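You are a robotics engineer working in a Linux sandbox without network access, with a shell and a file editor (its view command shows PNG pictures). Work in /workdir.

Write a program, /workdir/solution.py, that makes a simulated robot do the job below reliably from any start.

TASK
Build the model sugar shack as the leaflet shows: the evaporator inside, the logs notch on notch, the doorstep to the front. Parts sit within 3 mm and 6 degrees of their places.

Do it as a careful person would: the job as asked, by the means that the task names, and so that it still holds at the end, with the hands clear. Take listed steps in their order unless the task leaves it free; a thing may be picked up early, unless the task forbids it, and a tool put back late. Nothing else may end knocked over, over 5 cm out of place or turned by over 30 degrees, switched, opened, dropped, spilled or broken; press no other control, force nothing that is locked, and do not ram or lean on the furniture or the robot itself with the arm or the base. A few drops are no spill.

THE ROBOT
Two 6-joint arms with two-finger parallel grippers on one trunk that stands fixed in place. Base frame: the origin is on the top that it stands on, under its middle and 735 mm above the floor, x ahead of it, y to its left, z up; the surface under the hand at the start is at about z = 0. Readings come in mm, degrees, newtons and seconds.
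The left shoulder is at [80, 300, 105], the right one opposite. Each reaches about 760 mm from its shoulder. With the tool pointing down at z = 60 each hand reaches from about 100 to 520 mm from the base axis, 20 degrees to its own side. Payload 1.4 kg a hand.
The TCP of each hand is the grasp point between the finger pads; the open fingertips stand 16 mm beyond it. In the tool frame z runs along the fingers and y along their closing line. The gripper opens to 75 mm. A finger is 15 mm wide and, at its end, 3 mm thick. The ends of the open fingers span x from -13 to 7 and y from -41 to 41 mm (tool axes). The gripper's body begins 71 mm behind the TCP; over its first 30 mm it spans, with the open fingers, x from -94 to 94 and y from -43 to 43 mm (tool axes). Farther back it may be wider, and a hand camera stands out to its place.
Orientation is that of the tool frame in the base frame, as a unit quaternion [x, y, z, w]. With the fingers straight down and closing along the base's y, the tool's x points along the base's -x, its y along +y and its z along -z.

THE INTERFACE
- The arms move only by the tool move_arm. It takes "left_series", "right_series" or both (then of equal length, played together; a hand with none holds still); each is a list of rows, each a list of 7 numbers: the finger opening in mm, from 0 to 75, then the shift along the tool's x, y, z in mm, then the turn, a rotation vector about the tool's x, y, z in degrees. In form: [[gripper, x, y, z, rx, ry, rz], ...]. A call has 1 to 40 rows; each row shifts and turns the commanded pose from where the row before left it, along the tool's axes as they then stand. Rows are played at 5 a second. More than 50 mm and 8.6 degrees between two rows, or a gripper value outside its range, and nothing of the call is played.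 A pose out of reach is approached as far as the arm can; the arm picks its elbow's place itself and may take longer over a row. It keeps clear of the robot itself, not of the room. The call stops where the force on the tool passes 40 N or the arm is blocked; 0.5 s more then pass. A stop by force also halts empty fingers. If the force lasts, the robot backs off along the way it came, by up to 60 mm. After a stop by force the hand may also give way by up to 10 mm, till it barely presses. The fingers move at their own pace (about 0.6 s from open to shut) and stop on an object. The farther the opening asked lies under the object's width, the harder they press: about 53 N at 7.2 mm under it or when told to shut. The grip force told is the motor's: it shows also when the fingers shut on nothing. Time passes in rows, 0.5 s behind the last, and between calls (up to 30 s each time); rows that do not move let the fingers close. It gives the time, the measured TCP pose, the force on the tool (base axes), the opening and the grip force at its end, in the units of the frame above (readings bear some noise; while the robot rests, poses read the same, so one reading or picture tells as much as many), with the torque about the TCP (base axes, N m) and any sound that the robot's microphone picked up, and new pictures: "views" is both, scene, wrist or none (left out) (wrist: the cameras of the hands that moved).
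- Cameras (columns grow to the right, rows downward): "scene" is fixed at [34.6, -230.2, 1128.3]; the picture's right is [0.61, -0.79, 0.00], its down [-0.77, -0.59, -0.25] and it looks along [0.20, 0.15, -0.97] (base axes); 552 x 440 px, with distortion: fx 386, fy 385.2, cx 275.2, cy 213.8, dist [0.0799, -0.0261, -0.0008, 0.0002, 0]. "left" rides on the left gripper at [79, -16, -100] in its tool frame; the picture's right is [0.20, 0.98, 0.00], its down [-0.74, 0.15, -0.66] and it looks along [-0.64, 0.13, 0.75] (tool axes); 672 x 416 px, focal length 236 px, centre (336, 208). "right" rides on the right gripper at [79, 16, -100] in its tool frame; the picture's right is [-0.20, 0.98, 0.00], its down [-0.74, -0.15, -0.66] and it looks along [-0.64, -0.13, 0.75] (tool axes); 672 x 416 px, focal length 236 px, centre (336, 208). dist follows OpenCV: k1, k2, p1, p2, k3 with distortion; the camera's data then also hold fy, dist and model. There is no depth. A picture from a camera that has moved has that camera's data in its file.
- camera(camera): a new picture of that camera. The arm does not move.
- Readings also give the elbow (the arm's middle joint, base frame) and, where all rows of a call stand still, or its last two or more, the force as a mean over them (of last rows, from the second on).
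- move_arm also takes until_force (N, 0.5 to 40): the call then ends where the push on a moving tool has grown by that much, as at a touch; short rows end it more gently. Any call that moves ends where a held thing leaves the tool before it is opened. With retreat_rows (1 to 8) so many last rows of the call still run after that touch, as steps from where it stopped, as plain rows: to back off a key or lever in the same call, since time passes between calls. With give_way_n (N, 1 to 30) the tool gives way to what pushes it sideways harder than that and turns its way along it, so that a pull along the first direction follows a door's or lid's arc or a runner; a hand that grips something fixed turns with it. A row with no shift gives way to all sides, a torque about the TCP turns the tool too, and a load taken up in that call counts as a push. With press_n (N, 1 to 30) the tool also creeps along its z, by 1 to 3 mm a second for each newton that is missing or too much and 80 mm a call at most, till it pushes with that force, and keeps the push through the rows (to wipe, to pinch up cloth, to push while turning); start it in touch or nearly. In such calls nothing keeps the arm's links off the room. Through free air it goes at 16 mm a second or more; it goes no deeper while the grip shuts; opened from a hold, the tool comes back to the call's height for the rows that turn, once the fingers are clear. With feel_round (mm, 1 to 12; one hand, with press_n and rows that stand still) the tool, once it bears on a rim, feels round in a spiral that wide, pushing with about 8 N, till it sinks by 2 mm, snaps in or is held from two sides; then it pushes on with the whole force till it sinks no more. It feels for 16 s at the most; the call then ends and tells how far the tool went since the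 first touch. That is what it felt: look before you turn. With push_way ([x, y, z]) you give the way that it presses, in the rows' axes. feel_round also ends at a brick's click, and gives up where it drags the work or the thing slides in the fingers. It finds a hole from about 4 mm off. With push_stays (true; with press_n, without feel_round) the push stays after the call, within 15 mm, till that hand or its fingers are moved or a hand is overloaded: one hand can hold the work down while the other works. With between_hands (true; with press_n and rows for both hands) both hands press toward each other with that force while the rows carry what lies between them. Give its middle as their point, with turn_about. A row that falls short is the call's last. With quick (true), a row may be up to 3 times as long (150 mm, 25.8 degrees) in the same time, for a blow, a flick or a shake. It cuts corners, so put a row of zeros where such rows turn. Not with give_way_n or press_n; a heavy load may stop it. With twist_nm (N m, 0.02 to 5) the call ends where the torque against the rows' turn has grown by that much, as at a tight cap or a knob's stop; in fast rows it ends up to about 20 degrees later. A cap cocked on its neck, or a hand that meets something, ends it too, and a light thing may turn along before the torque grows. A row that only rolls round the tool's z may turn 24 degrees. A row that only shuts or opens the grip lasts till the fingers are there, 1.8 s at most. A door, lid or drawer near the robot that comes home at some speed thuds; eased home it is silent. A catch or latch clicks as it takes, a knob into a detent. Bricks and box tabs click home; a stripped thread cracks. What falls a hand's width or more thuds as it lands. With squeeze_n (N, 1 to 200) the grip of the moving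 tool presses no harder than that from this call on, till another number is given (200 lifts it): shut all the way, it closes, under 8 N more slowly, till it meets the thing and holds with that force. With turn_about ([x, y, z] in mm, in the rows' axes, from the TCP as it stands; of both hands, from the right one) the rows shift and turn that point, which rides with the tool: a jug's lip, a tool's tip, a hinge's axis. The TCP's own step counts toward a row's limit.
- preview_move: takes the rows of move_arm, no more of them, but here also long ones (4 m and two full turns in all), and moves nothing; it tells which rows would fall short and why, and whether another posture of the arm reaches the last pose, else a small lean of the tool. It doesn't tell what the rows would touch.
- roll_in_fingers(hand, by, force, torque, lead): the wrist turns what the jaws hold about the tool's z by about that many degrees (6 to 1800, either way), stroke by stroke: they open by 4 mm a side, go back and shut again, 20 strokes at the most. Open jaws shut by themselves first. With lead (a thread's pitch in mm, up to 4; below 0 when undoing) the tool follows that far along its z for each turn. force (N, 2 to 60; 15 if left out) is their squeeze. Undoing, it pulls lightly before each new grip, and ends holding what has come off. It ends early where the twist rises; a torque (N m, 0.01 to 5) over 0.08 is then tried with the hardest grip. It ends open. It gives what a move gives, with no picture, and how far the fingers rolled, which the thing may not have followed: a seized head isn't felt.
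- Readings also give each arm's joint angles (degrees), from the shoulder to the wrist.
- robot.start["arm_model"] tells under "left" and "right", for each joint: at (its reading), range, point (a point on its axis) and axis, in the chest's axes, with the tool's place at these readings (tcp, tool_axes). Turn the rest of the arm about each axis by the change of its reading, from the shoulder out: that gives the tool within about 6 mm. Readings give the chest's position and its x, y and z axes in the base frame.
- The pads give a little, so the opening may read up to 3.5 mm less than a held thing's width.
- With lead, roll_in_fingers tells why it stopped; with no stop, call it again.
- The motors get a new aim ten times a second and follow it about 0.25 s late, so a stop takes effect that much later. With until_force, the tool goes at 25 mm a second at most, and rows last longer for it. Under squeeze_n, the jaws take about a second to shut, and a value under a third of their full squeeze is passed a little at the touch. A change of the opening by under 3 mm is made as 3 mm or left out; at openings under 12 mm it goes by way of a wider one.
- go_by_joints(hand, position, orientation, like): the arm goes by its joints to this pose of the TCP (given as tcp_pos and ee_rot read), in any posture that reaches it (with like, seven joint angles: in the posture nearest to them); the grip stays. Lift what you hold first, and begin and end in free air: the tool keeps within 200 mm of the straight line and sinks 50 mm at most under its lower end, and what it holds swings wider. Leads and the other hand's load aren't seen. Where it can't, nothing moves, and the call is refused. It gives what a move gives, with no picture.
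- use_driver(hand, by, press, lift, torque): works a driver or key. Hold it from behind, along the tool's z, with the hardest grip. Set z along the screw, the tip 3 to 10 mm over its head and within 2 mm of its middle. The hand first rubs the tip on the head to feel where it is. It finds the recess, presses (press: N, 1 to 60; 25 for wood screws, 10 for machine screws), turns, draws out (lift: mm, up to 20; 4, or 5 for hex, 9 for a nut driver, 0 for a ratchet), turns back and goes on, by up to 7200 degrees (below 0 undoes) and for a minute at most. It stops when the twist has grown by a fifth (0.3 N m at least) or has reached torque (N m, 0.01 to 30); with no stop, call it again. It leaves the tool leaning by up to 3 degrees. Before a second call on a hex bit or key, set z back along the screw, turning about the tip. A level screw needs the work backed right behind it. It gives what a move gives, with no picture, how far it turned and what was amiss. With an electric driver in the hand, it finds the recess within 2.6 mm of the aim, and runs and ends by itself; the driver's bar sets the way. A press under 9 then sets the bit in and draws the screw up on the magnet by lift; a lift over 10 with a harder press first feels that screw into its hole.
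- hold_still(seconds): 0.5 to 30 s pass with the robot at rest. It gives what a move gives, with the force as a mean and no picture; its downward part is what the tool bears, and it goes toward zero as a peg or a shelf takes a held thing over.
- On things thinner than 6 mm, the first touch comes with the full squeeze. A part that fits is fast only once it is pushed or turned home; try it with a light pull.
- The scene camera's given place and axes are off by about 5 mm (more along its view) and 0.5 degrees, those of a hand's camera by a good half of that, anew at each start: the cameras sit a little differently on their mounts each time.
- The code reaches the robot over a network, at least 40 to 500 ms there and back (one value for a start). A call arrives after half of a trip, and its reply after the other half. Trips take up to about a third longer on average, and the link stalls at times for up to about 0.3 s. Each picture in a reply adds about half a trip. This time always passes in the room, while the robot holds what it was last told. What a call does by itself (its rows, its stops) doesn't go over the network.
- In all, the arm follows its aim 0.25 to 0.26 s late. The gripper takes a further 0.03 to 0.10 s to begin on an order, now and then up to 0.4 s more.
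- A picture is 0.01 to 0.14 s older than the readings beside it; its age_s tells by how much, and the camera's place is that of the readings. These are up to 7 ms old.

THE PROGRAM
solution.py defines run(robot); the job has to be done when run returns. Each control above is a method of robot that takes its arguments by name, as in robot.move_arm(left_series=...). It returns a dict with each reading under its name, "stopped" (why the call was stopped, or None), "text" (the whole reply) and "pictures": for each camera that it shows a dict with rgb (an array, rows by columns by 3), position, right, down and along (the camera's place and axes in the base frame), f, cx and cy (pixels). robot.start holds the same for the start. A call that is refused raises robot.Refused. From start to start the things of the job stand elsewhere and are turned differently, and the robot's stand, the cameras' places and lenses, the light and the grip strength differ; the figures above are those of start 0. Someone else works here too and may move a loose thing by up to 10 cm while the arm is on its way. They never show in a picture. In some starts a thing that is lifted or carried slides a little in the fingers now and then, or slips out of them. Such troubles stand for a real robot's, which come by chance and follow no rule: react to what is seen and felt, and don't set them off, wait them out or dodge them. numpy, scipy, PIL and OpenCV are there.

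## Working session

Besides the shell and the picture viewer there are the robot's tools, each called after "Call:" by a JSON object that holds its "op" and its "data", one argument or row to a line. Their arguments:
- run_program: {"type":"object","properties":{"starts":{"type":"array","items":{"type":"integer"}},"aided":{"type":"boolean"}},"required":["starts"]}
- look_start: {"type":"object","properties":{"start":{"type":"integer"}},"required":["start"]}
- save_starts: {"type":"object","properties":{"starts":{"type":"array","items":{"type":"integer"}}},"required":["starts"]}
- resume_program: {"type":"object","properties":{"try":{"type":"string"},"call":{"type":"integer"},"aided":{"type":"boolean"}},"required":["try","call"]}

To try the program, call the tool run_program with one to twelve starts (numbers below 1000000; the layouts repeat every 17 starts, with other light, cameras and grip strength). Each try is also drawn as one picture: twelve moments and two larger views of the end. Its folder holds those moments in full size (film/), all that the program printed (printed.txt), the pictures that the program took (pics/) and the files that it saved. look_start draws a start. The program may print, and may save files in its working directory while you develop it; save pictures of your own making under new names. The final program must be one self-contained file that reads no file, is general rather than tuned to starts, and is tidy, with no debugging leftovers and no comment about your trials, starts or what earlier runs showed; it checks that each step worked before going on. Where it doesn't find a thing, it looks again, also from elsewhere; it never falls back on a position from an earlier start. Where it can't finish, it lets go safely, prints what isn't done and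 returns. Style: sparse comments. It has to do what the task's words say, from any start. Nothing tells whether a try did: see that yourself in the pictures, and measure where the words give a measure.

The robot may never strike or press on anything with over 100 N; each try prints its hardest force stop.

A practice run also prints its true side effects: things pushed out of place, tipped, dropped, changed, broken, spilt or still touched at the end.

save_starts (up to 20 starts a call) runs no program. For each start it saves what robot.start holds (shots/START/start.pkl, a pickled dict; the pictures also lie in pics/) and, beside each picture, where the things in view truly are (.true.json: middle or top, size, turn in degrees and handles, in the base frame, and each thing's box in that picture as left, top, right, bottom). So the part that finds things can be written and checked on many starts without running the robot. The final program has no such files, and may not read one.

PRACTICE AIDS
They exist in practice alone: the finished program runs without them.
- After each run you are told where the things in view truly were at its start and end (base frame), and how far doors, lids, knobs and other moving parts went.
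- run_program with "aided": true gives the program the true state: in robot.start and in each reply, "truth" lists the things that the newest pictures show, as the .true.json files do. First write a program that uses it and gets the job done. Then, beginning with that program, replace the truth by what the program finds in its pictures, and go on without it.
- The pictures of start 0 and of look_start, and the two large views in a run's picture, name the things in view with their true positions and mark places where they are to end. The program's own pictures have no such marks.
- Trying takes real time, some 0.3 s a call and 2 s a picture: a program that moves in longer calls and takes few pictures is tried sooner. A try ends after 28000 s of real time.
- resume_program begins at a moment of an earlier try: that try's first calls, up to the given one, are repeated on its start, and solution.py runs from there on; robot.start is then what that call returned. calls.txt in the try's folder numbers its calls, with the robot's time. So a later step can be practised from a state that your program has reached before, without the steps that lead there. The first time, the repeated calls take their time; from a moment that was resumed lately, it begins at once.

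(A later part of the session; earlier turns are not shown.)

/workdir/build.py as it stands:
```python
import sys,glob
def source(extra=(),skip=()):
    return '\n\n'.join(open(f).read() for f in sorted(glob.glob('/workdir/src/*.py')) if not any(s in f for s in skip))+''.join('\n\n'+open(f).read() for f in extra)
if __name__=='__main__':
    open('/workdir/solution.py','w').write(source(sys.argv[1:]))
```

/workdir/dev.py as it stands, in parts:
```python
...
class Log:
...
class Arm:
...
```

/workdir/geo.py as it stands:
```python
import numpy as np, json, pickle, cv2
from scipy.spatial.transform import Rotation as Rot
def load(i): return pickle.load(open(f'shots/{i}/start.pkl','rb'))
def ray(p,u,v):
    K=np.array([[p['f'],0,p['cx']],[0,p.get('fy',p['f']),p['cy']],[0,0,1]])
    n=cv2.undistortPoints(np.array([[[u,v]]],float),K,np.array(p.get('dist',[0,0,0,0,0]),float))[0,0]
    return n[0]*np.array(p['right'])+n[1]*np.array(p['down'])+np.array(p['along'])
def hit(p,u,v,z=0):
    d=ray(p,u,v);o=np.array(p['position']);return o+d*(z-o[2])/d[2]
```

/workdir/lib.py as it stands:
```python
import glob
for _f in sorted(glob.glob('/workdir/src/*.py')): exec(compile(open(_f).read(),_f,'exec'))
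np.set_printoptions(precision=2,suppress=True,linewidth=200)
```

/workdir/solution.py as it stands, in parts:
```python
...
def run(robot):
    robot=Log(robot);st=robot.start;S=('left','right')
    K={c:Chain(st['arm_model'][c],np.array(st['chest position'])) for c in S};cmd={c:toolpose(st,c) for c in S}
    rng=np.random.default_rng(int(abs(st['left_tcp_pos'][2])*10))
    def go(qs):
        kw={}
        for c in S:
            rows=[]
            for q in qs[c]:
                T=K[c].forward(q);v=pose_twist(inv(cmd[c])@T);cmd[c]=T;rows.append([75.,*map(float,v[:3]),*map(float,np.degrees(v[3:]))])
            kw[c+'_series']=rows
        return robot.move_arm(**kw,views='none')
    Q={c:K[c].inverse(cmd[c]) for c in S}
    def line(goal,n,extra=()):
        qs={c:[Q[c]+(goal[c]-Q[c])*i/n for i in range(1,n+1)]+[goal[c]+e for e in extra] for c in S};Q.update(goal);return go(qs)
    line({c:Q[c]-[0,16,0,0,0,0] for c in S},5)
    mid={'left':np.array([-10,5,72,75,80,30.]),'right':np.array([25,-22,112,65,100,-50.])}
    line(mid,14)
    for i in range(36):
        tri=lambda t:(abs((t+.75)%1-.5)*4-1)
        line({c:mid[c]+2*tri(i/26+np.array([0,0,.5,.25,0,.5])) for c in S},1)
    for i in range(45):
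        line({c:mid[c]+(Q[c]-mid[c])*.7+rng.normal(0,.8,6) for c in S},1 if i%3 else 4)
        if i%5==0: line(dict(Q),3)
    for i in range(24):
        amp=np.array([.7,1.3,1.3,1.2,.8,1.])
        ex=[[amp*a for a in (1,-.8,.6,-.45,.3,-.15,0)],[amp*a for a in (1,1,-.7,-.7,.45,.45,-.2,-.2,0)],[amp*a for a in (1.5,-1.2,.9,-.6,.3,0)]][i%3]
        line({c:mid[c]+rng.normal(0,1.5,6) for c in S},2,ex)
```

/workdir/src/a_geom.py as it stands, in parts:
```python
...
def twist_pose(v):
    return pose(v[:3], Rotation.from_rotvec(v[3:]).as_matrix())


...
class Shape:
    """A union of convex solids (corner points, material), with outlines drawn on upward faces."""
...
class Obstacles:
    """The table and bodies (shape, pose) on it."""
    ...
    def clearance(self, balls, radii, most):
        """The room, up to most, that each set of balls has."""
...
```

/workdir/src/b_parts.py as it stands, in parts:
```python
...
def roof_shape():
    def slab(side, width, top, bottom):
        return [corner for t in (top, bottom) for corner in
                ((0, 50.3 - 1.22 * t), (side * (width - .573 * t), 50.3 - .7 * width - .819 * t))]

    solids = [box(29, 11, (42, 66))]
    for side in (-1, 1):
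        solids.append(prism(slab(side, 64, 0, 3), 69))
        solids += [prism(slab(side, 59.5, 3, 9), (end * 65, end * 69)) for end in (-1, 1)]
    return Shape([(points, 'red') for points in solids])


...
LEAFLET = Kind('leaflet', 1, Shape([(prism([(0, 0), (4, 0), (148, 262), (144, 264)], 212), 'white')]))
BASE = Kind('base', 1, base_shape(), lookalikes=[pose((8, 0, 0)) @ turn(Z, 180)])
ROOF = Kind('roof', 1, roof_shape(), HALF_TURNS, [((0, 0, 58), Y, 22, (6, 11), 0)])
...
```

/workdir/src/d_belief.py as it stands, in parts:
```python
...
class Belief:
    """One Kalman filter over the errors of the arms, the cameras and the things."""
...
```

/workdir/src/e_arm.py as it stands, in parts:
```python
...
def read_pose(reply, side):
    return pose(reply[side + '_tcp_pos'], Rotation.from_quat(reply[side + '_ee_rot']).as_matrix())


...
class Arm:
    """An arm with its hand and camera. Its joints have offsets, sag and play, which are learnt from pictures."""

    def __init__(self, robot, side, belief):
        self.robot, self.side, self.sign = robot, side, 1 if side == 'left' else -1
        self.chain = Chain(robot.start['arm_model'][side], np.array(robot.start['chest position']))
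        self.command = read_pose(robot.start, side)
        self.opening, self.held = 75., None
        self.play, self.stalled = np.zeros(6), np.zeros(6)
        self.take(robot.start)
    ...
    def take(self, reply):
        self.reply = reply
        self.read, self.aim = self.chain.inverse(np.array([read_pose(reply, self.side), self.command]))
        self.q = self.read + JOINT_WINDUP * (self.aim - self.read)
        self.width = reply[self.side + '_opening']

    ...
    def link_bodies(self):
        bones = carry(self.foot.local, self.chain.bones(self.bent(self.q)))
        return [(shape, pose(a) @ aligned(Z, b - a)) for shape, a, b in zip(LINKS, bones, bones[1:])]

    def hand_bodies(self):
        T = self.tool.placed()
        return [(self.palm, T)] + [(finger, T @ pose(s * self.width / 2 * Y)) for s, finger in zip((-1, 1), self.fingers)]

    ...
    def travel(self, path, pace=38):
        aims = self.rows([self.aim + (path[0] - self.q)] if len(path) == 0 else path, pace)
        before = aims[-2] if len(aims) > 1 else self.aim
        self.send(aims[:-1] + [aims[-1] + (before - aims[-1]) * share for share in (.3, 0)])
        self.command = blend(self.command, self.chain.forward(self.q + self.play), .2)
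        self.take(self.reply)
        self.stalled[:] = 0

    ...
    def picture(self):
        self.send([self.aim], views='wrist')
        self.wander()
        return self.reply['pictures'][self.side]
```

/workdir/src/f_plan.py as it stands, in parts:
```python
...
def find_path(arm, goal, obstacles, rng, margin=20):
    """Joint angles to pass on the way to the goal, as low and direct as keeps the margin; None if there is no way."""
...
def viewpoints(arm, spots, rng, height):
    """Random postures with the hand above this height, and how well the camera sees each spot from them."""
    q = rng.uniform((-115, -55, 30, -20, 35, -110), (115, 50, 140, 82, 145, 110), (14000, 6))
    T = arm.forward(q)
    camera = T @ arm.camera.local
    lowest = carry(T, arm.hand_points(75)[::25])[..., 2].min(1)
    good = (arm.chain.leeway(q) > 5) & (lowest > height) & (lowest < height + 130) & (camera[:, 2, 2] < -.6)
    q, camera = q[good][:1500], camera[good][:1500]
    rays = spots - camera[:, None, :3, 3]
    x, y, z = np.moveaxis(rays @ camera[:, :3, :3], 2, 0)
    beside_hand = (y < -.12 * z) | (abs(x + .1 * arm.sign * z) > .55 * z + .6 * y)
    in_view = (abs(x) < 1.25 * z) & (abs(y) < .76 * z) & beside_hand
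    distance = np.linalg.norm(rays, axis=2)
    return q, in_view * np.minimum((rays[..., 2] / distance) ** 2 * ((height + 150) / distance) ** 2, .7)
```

```bash
cd /workdir && sed -i 's/lookalikes=\[pose((8, 0, 0)) @ turn(Z, 180)\]/lookalikes=[turn(Z, 180)]/; s/slab(side, 59.5, 3, 9)/slab(side, 61.3, 3, 9)/' src/b_parts.py && cat > mock.py <<'E'
from lib import *
import geo
class Mock:
    class Refused(Exception): pass
    def __init__(s,i):
        s.start=geo.load(i);s.cmd={c:read_pose(s.start,c) for c in('left','right')};s.g={c:75. for c in s.cmd};s.t=0;s.calls=0;s.pics=0
    def reply(s,cams=()):
        o={'stopped':None,'time_s':s.t,'pictures':{c:s.start['pictures'][c] for c in cams}};s.pics+=len(cams);s.calls+=1
        for c,T in s.cmd.items():
            o[c+'_tcp_pos']=T[:3,3].round(1).tolist();o[c+'_ee_rot']=Rotation.from_matrix(T[:3,:3]).as_quat().round(3).tolist();o[c+'_opening']=s.g[c];o[c+'_force']=[0,0,0];o[c+'_grasp_force']=0
        return o
    def move_arm(s,views='none',**kw):
        cams=[]
        for c in s.cmd:
            rows=kw.get(c+'_series')
            if rows is None: continue
            assert 0<len(rows)<=40
            for r in rows:
                assert np.linalg.norm(r[1:4])<50 and np.linalg.norm(r[4:])<8.6 and 0<=r[0]<=75,r
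                s.cmd[c]=s.cmd[c]@twist_pose(np.r_[r[1:4],np.radians(r[4:])]);s.g[c]=r[0]
            s.t+=.2*len(rows)+.5
            if views=='wrist': cams.append(c)
        return s.reply(cams)
    def camera(s,camera): return {'pictures':{camera:s.start['pictures'][camera]}}
E
cat > x_survey.py <<'E'
def run(robot):
    import sys;sys.path.insert(0,'/workdir')
    if not hasattr(robot,'cmd'):
        from dev import Log
        robot=Log(robot)
    belief=Belief();arms=[Arm(robot,s,belief) for s in('left','right')]
    rng=np.random.default_rng(int(abs(robot.start['left_force'][0])*1000+robot.start['left_tcp_pos'][2]*10))
    wall=Shape([(np.vstack([box((560,900),700,(0,1)),box((700,900),700,(280,281))]),'white'),(box((-300,900),900,(0,150)),'white')])
    def obst(arm):
        other=arms[arms[0] is arm];return Obstacles([(STAND,SAME),(wall,SAME)]+other.link_bodies()+other.hand_bodies())
    def go(arm,q):
        p=find_path(arm,q,obst(arm),rng)
        if p is None: print('no path');return False
        arm.travel(p);return True
    park=lambda a:np.array([-70*a.sign,-12,62,62,90,0.])
    for a in arms: a.travel([a.q-[0,20,0,0,0,0]])
    go(arms[0],park(arms[0]))
    spots=np.array([(x,y,15) for x in range(0,701,30) for y in range(-690,691,30) if np.hypot(x-60,abs(y)-300)<660 and (x<570 or abs(y)>200) and np.hypot(x-60,abs(y)-300)>60],float)
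    need=np.ones(len(spots))
    for a in arms[::-1]:
        Q,see=viewpoints(a,spots,rng,180)
        mine=(spots[:,1]*a.sign>-100)*1.
        for k in range(12):
            w=mine*need if k>1 else 1.*(np.hypot(spots[:,0]-300,spots[:,1])<200)*(need+.3)
            gain=np.minimum(see,need if k>1 else 1)@(w>0 if k>1 else w)
            merit=gain/(1+np.linalg.norm((Q-a.q)*[1,1,1,.7,.7,.7],axis=1)/250)
            for i in np.argsort(-merit)[:40]:
                if a.clearance(Q[i:i+1],obst(a),75)[0]>20: break
            if k>1 and gain[i]<22: break
            if go(a,Q[i]):
                a.picture();need=np.maximum(need-see[i],0)
                if hasattr(robot,'cmd'): print(a.side,len(Q),Q[i].round(),gain[i].round(),(need>.5).mean().round(2),(need>.95).mean().round(3),robot.t)
            see[i]=0
        go(a,park(a))
    robot.camera(camera='scene')
E
python3 build.py x_survey.py && time python3 -c "
from mock import *
import solution
m=Mock(3);solution.run(m);print(m.t,m.calls,m.pics)"
```

```text
right 230 [-19.  15.  70.  65. 137. -72.] 68.0 0.94 0.762 9.3
right 230 [ -31.  -13.   81.   75.   98. -109.] 43.0 0.9 0.657 11.9
right 230 [  11.  -15.   86.   67.   88. -103.] 71.0 0.84 0.495 14.7
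right 230 [  24.  -16.  114.   59.  130. -109.] 71.0 0.74 0.438 17.5
right 230 [ 74. -22. 109.  50. 123. -85.] 61.0 0.67 0.371 20.5
right 230 [  60.  -12.  112.   44.  136. -109.] 48.0 0.61 0.369 22.9
right 230 [ 63. -10.  95.  46.  99. -86.] 41.0 0.56 0.324 25.7
right 230 [ 96. -18.  93.  75. 106. -76.] 32.0 0.53 0.302 28.299999999999997
right 230 [   8.  -19.  100.   78.  135. -102.] 32.0 0.49 0.252 32.3
left 253 [29. 11. 71. 70. 78. 98.] 20.0 0.48 0.233 42.4
left 253 [18. 23. 63. 76. 49. 51.] 18.0 0.46 0.233 45.0
left 253 [-52.  -7.  98.  66.  64. 105.] 76.0 0.35 0.164 49.800000000000004
left 253 [-49.   0.  90.  68.  54. 101.] 52.0 0.31 0.149 51.60000000000001
left 253 [-92. -24.  92.  76.  57.  78.] 56.0 0.26 0.056 54.60000000000001
left 253 [-108.  -31.  104.   73.   59.   89.] 46.0 0.21 0.04 56.80000000000001
left 253 [-39. -17. 107.  80.  48.  87.] 36.0 0.18 0.038 60.40000000000001
left 253 [-107.   -7.   95.   57.   74.   88.] 29.0 0.14 0.011 64.80000000000001
69.10000000000001 39 17
real	0m1.613s
user	0m1.708s
sys	0m0.056s
```

```bash
cd /workdir && sed -i 's/q = rng.uniform((-115, -55, 30, -20, 35, -110), (115, 50, 140, 82, 145, 110), (14000, 6))/q = rng.uniform((-115, -50, 45, 20, 35, -112), (115, 40, 135, 82, 145, 112), (30000, 6))/' src/f_plan.py && python3 build.py x_survey.py && time python3 -c "
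from mock import *
import solution
for i in (3,):
    m=Mock(i);solution.run(m);print(m.t,m.calls,m.pics)"
```

```text
right 1039 [-26.  26.  53.  76. 130. -59.] 71.0 0.92 0.775 8.899999999999999
right 1039 [-20.  -4.  96.  54. 116. -99.] 53.0 0.87 0.698 11.499999999999998
right 1039 [  57.    7.   90.   77.  129. -101.] 86.0 0.78 0.536 15.299999999999997
right 1039 [  46.    7.   93.   69.  142. -100.] 65.0 0.73 0.459 17.299999999999997
right 1039 [ 91. -10. 111.  67. 131. -90.] 65.0 0.65 0.39 20.099999999999998
right 1039 [ 96. -18.  96.  78. 106. -78.] 53.0 0.58 0.315 22.499999999999996
right 1039 [  32.   31.   50.   77.  121. -104.] 46.0 0.51 0.315 26.699999999999996
right 1039 [ 49.   9.  58.  77. 114. -63.] 34.0 0.5 0.307 29.299999999999994
right 1039 [   2.  -22.   96.   78.  124. -105.] 32.0 0.48 0.28 32.9
right 1039 [-31. -10.  95.  81. 127. -83.] 24.0 0.42 0.258 35.7
right 1039 [  97.  -22.   94.   77.   81. -107.] 22.0 0.4 0.249 41.900000000000006
left 1158 [23. 16. 73. 75. 48. 51.] 19.0 0.39 0.249 51.60000000000001
left 1158 [19.  3. 94. 59. 60. 87.] 18.0 0.38 0.237 54.20000000000001
left 1158 [-28.   0.  81.  72.  88. 103.] 72.0 0.3 0.143 57.80000000000001
left 1158 [-56.  10.  65.  81.  74.  57.] 63.0 0.22 0.045 60.40000000000001
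left 1158 [-41.  14.  81.  60.  53. 101.] 53.0 0.15 0.039 63.000000000000014
left 1158 [-63. -15.  92.  77.  67.  42.] 46.0 0.1 0.032 65.80000000000001
left 1158 [-56.  -9.  92.  81.  39.  96.] 28.0 0.09 0.025 69.00000000000001
left 1158 [-107.  -17.   87.   78.   69.   97.] 26.0 0.06 0.006 72.40000000000002
76.90000000000002 43 19
real	0m1.850s
user	0m2.670s
sys	0m0.116s
```

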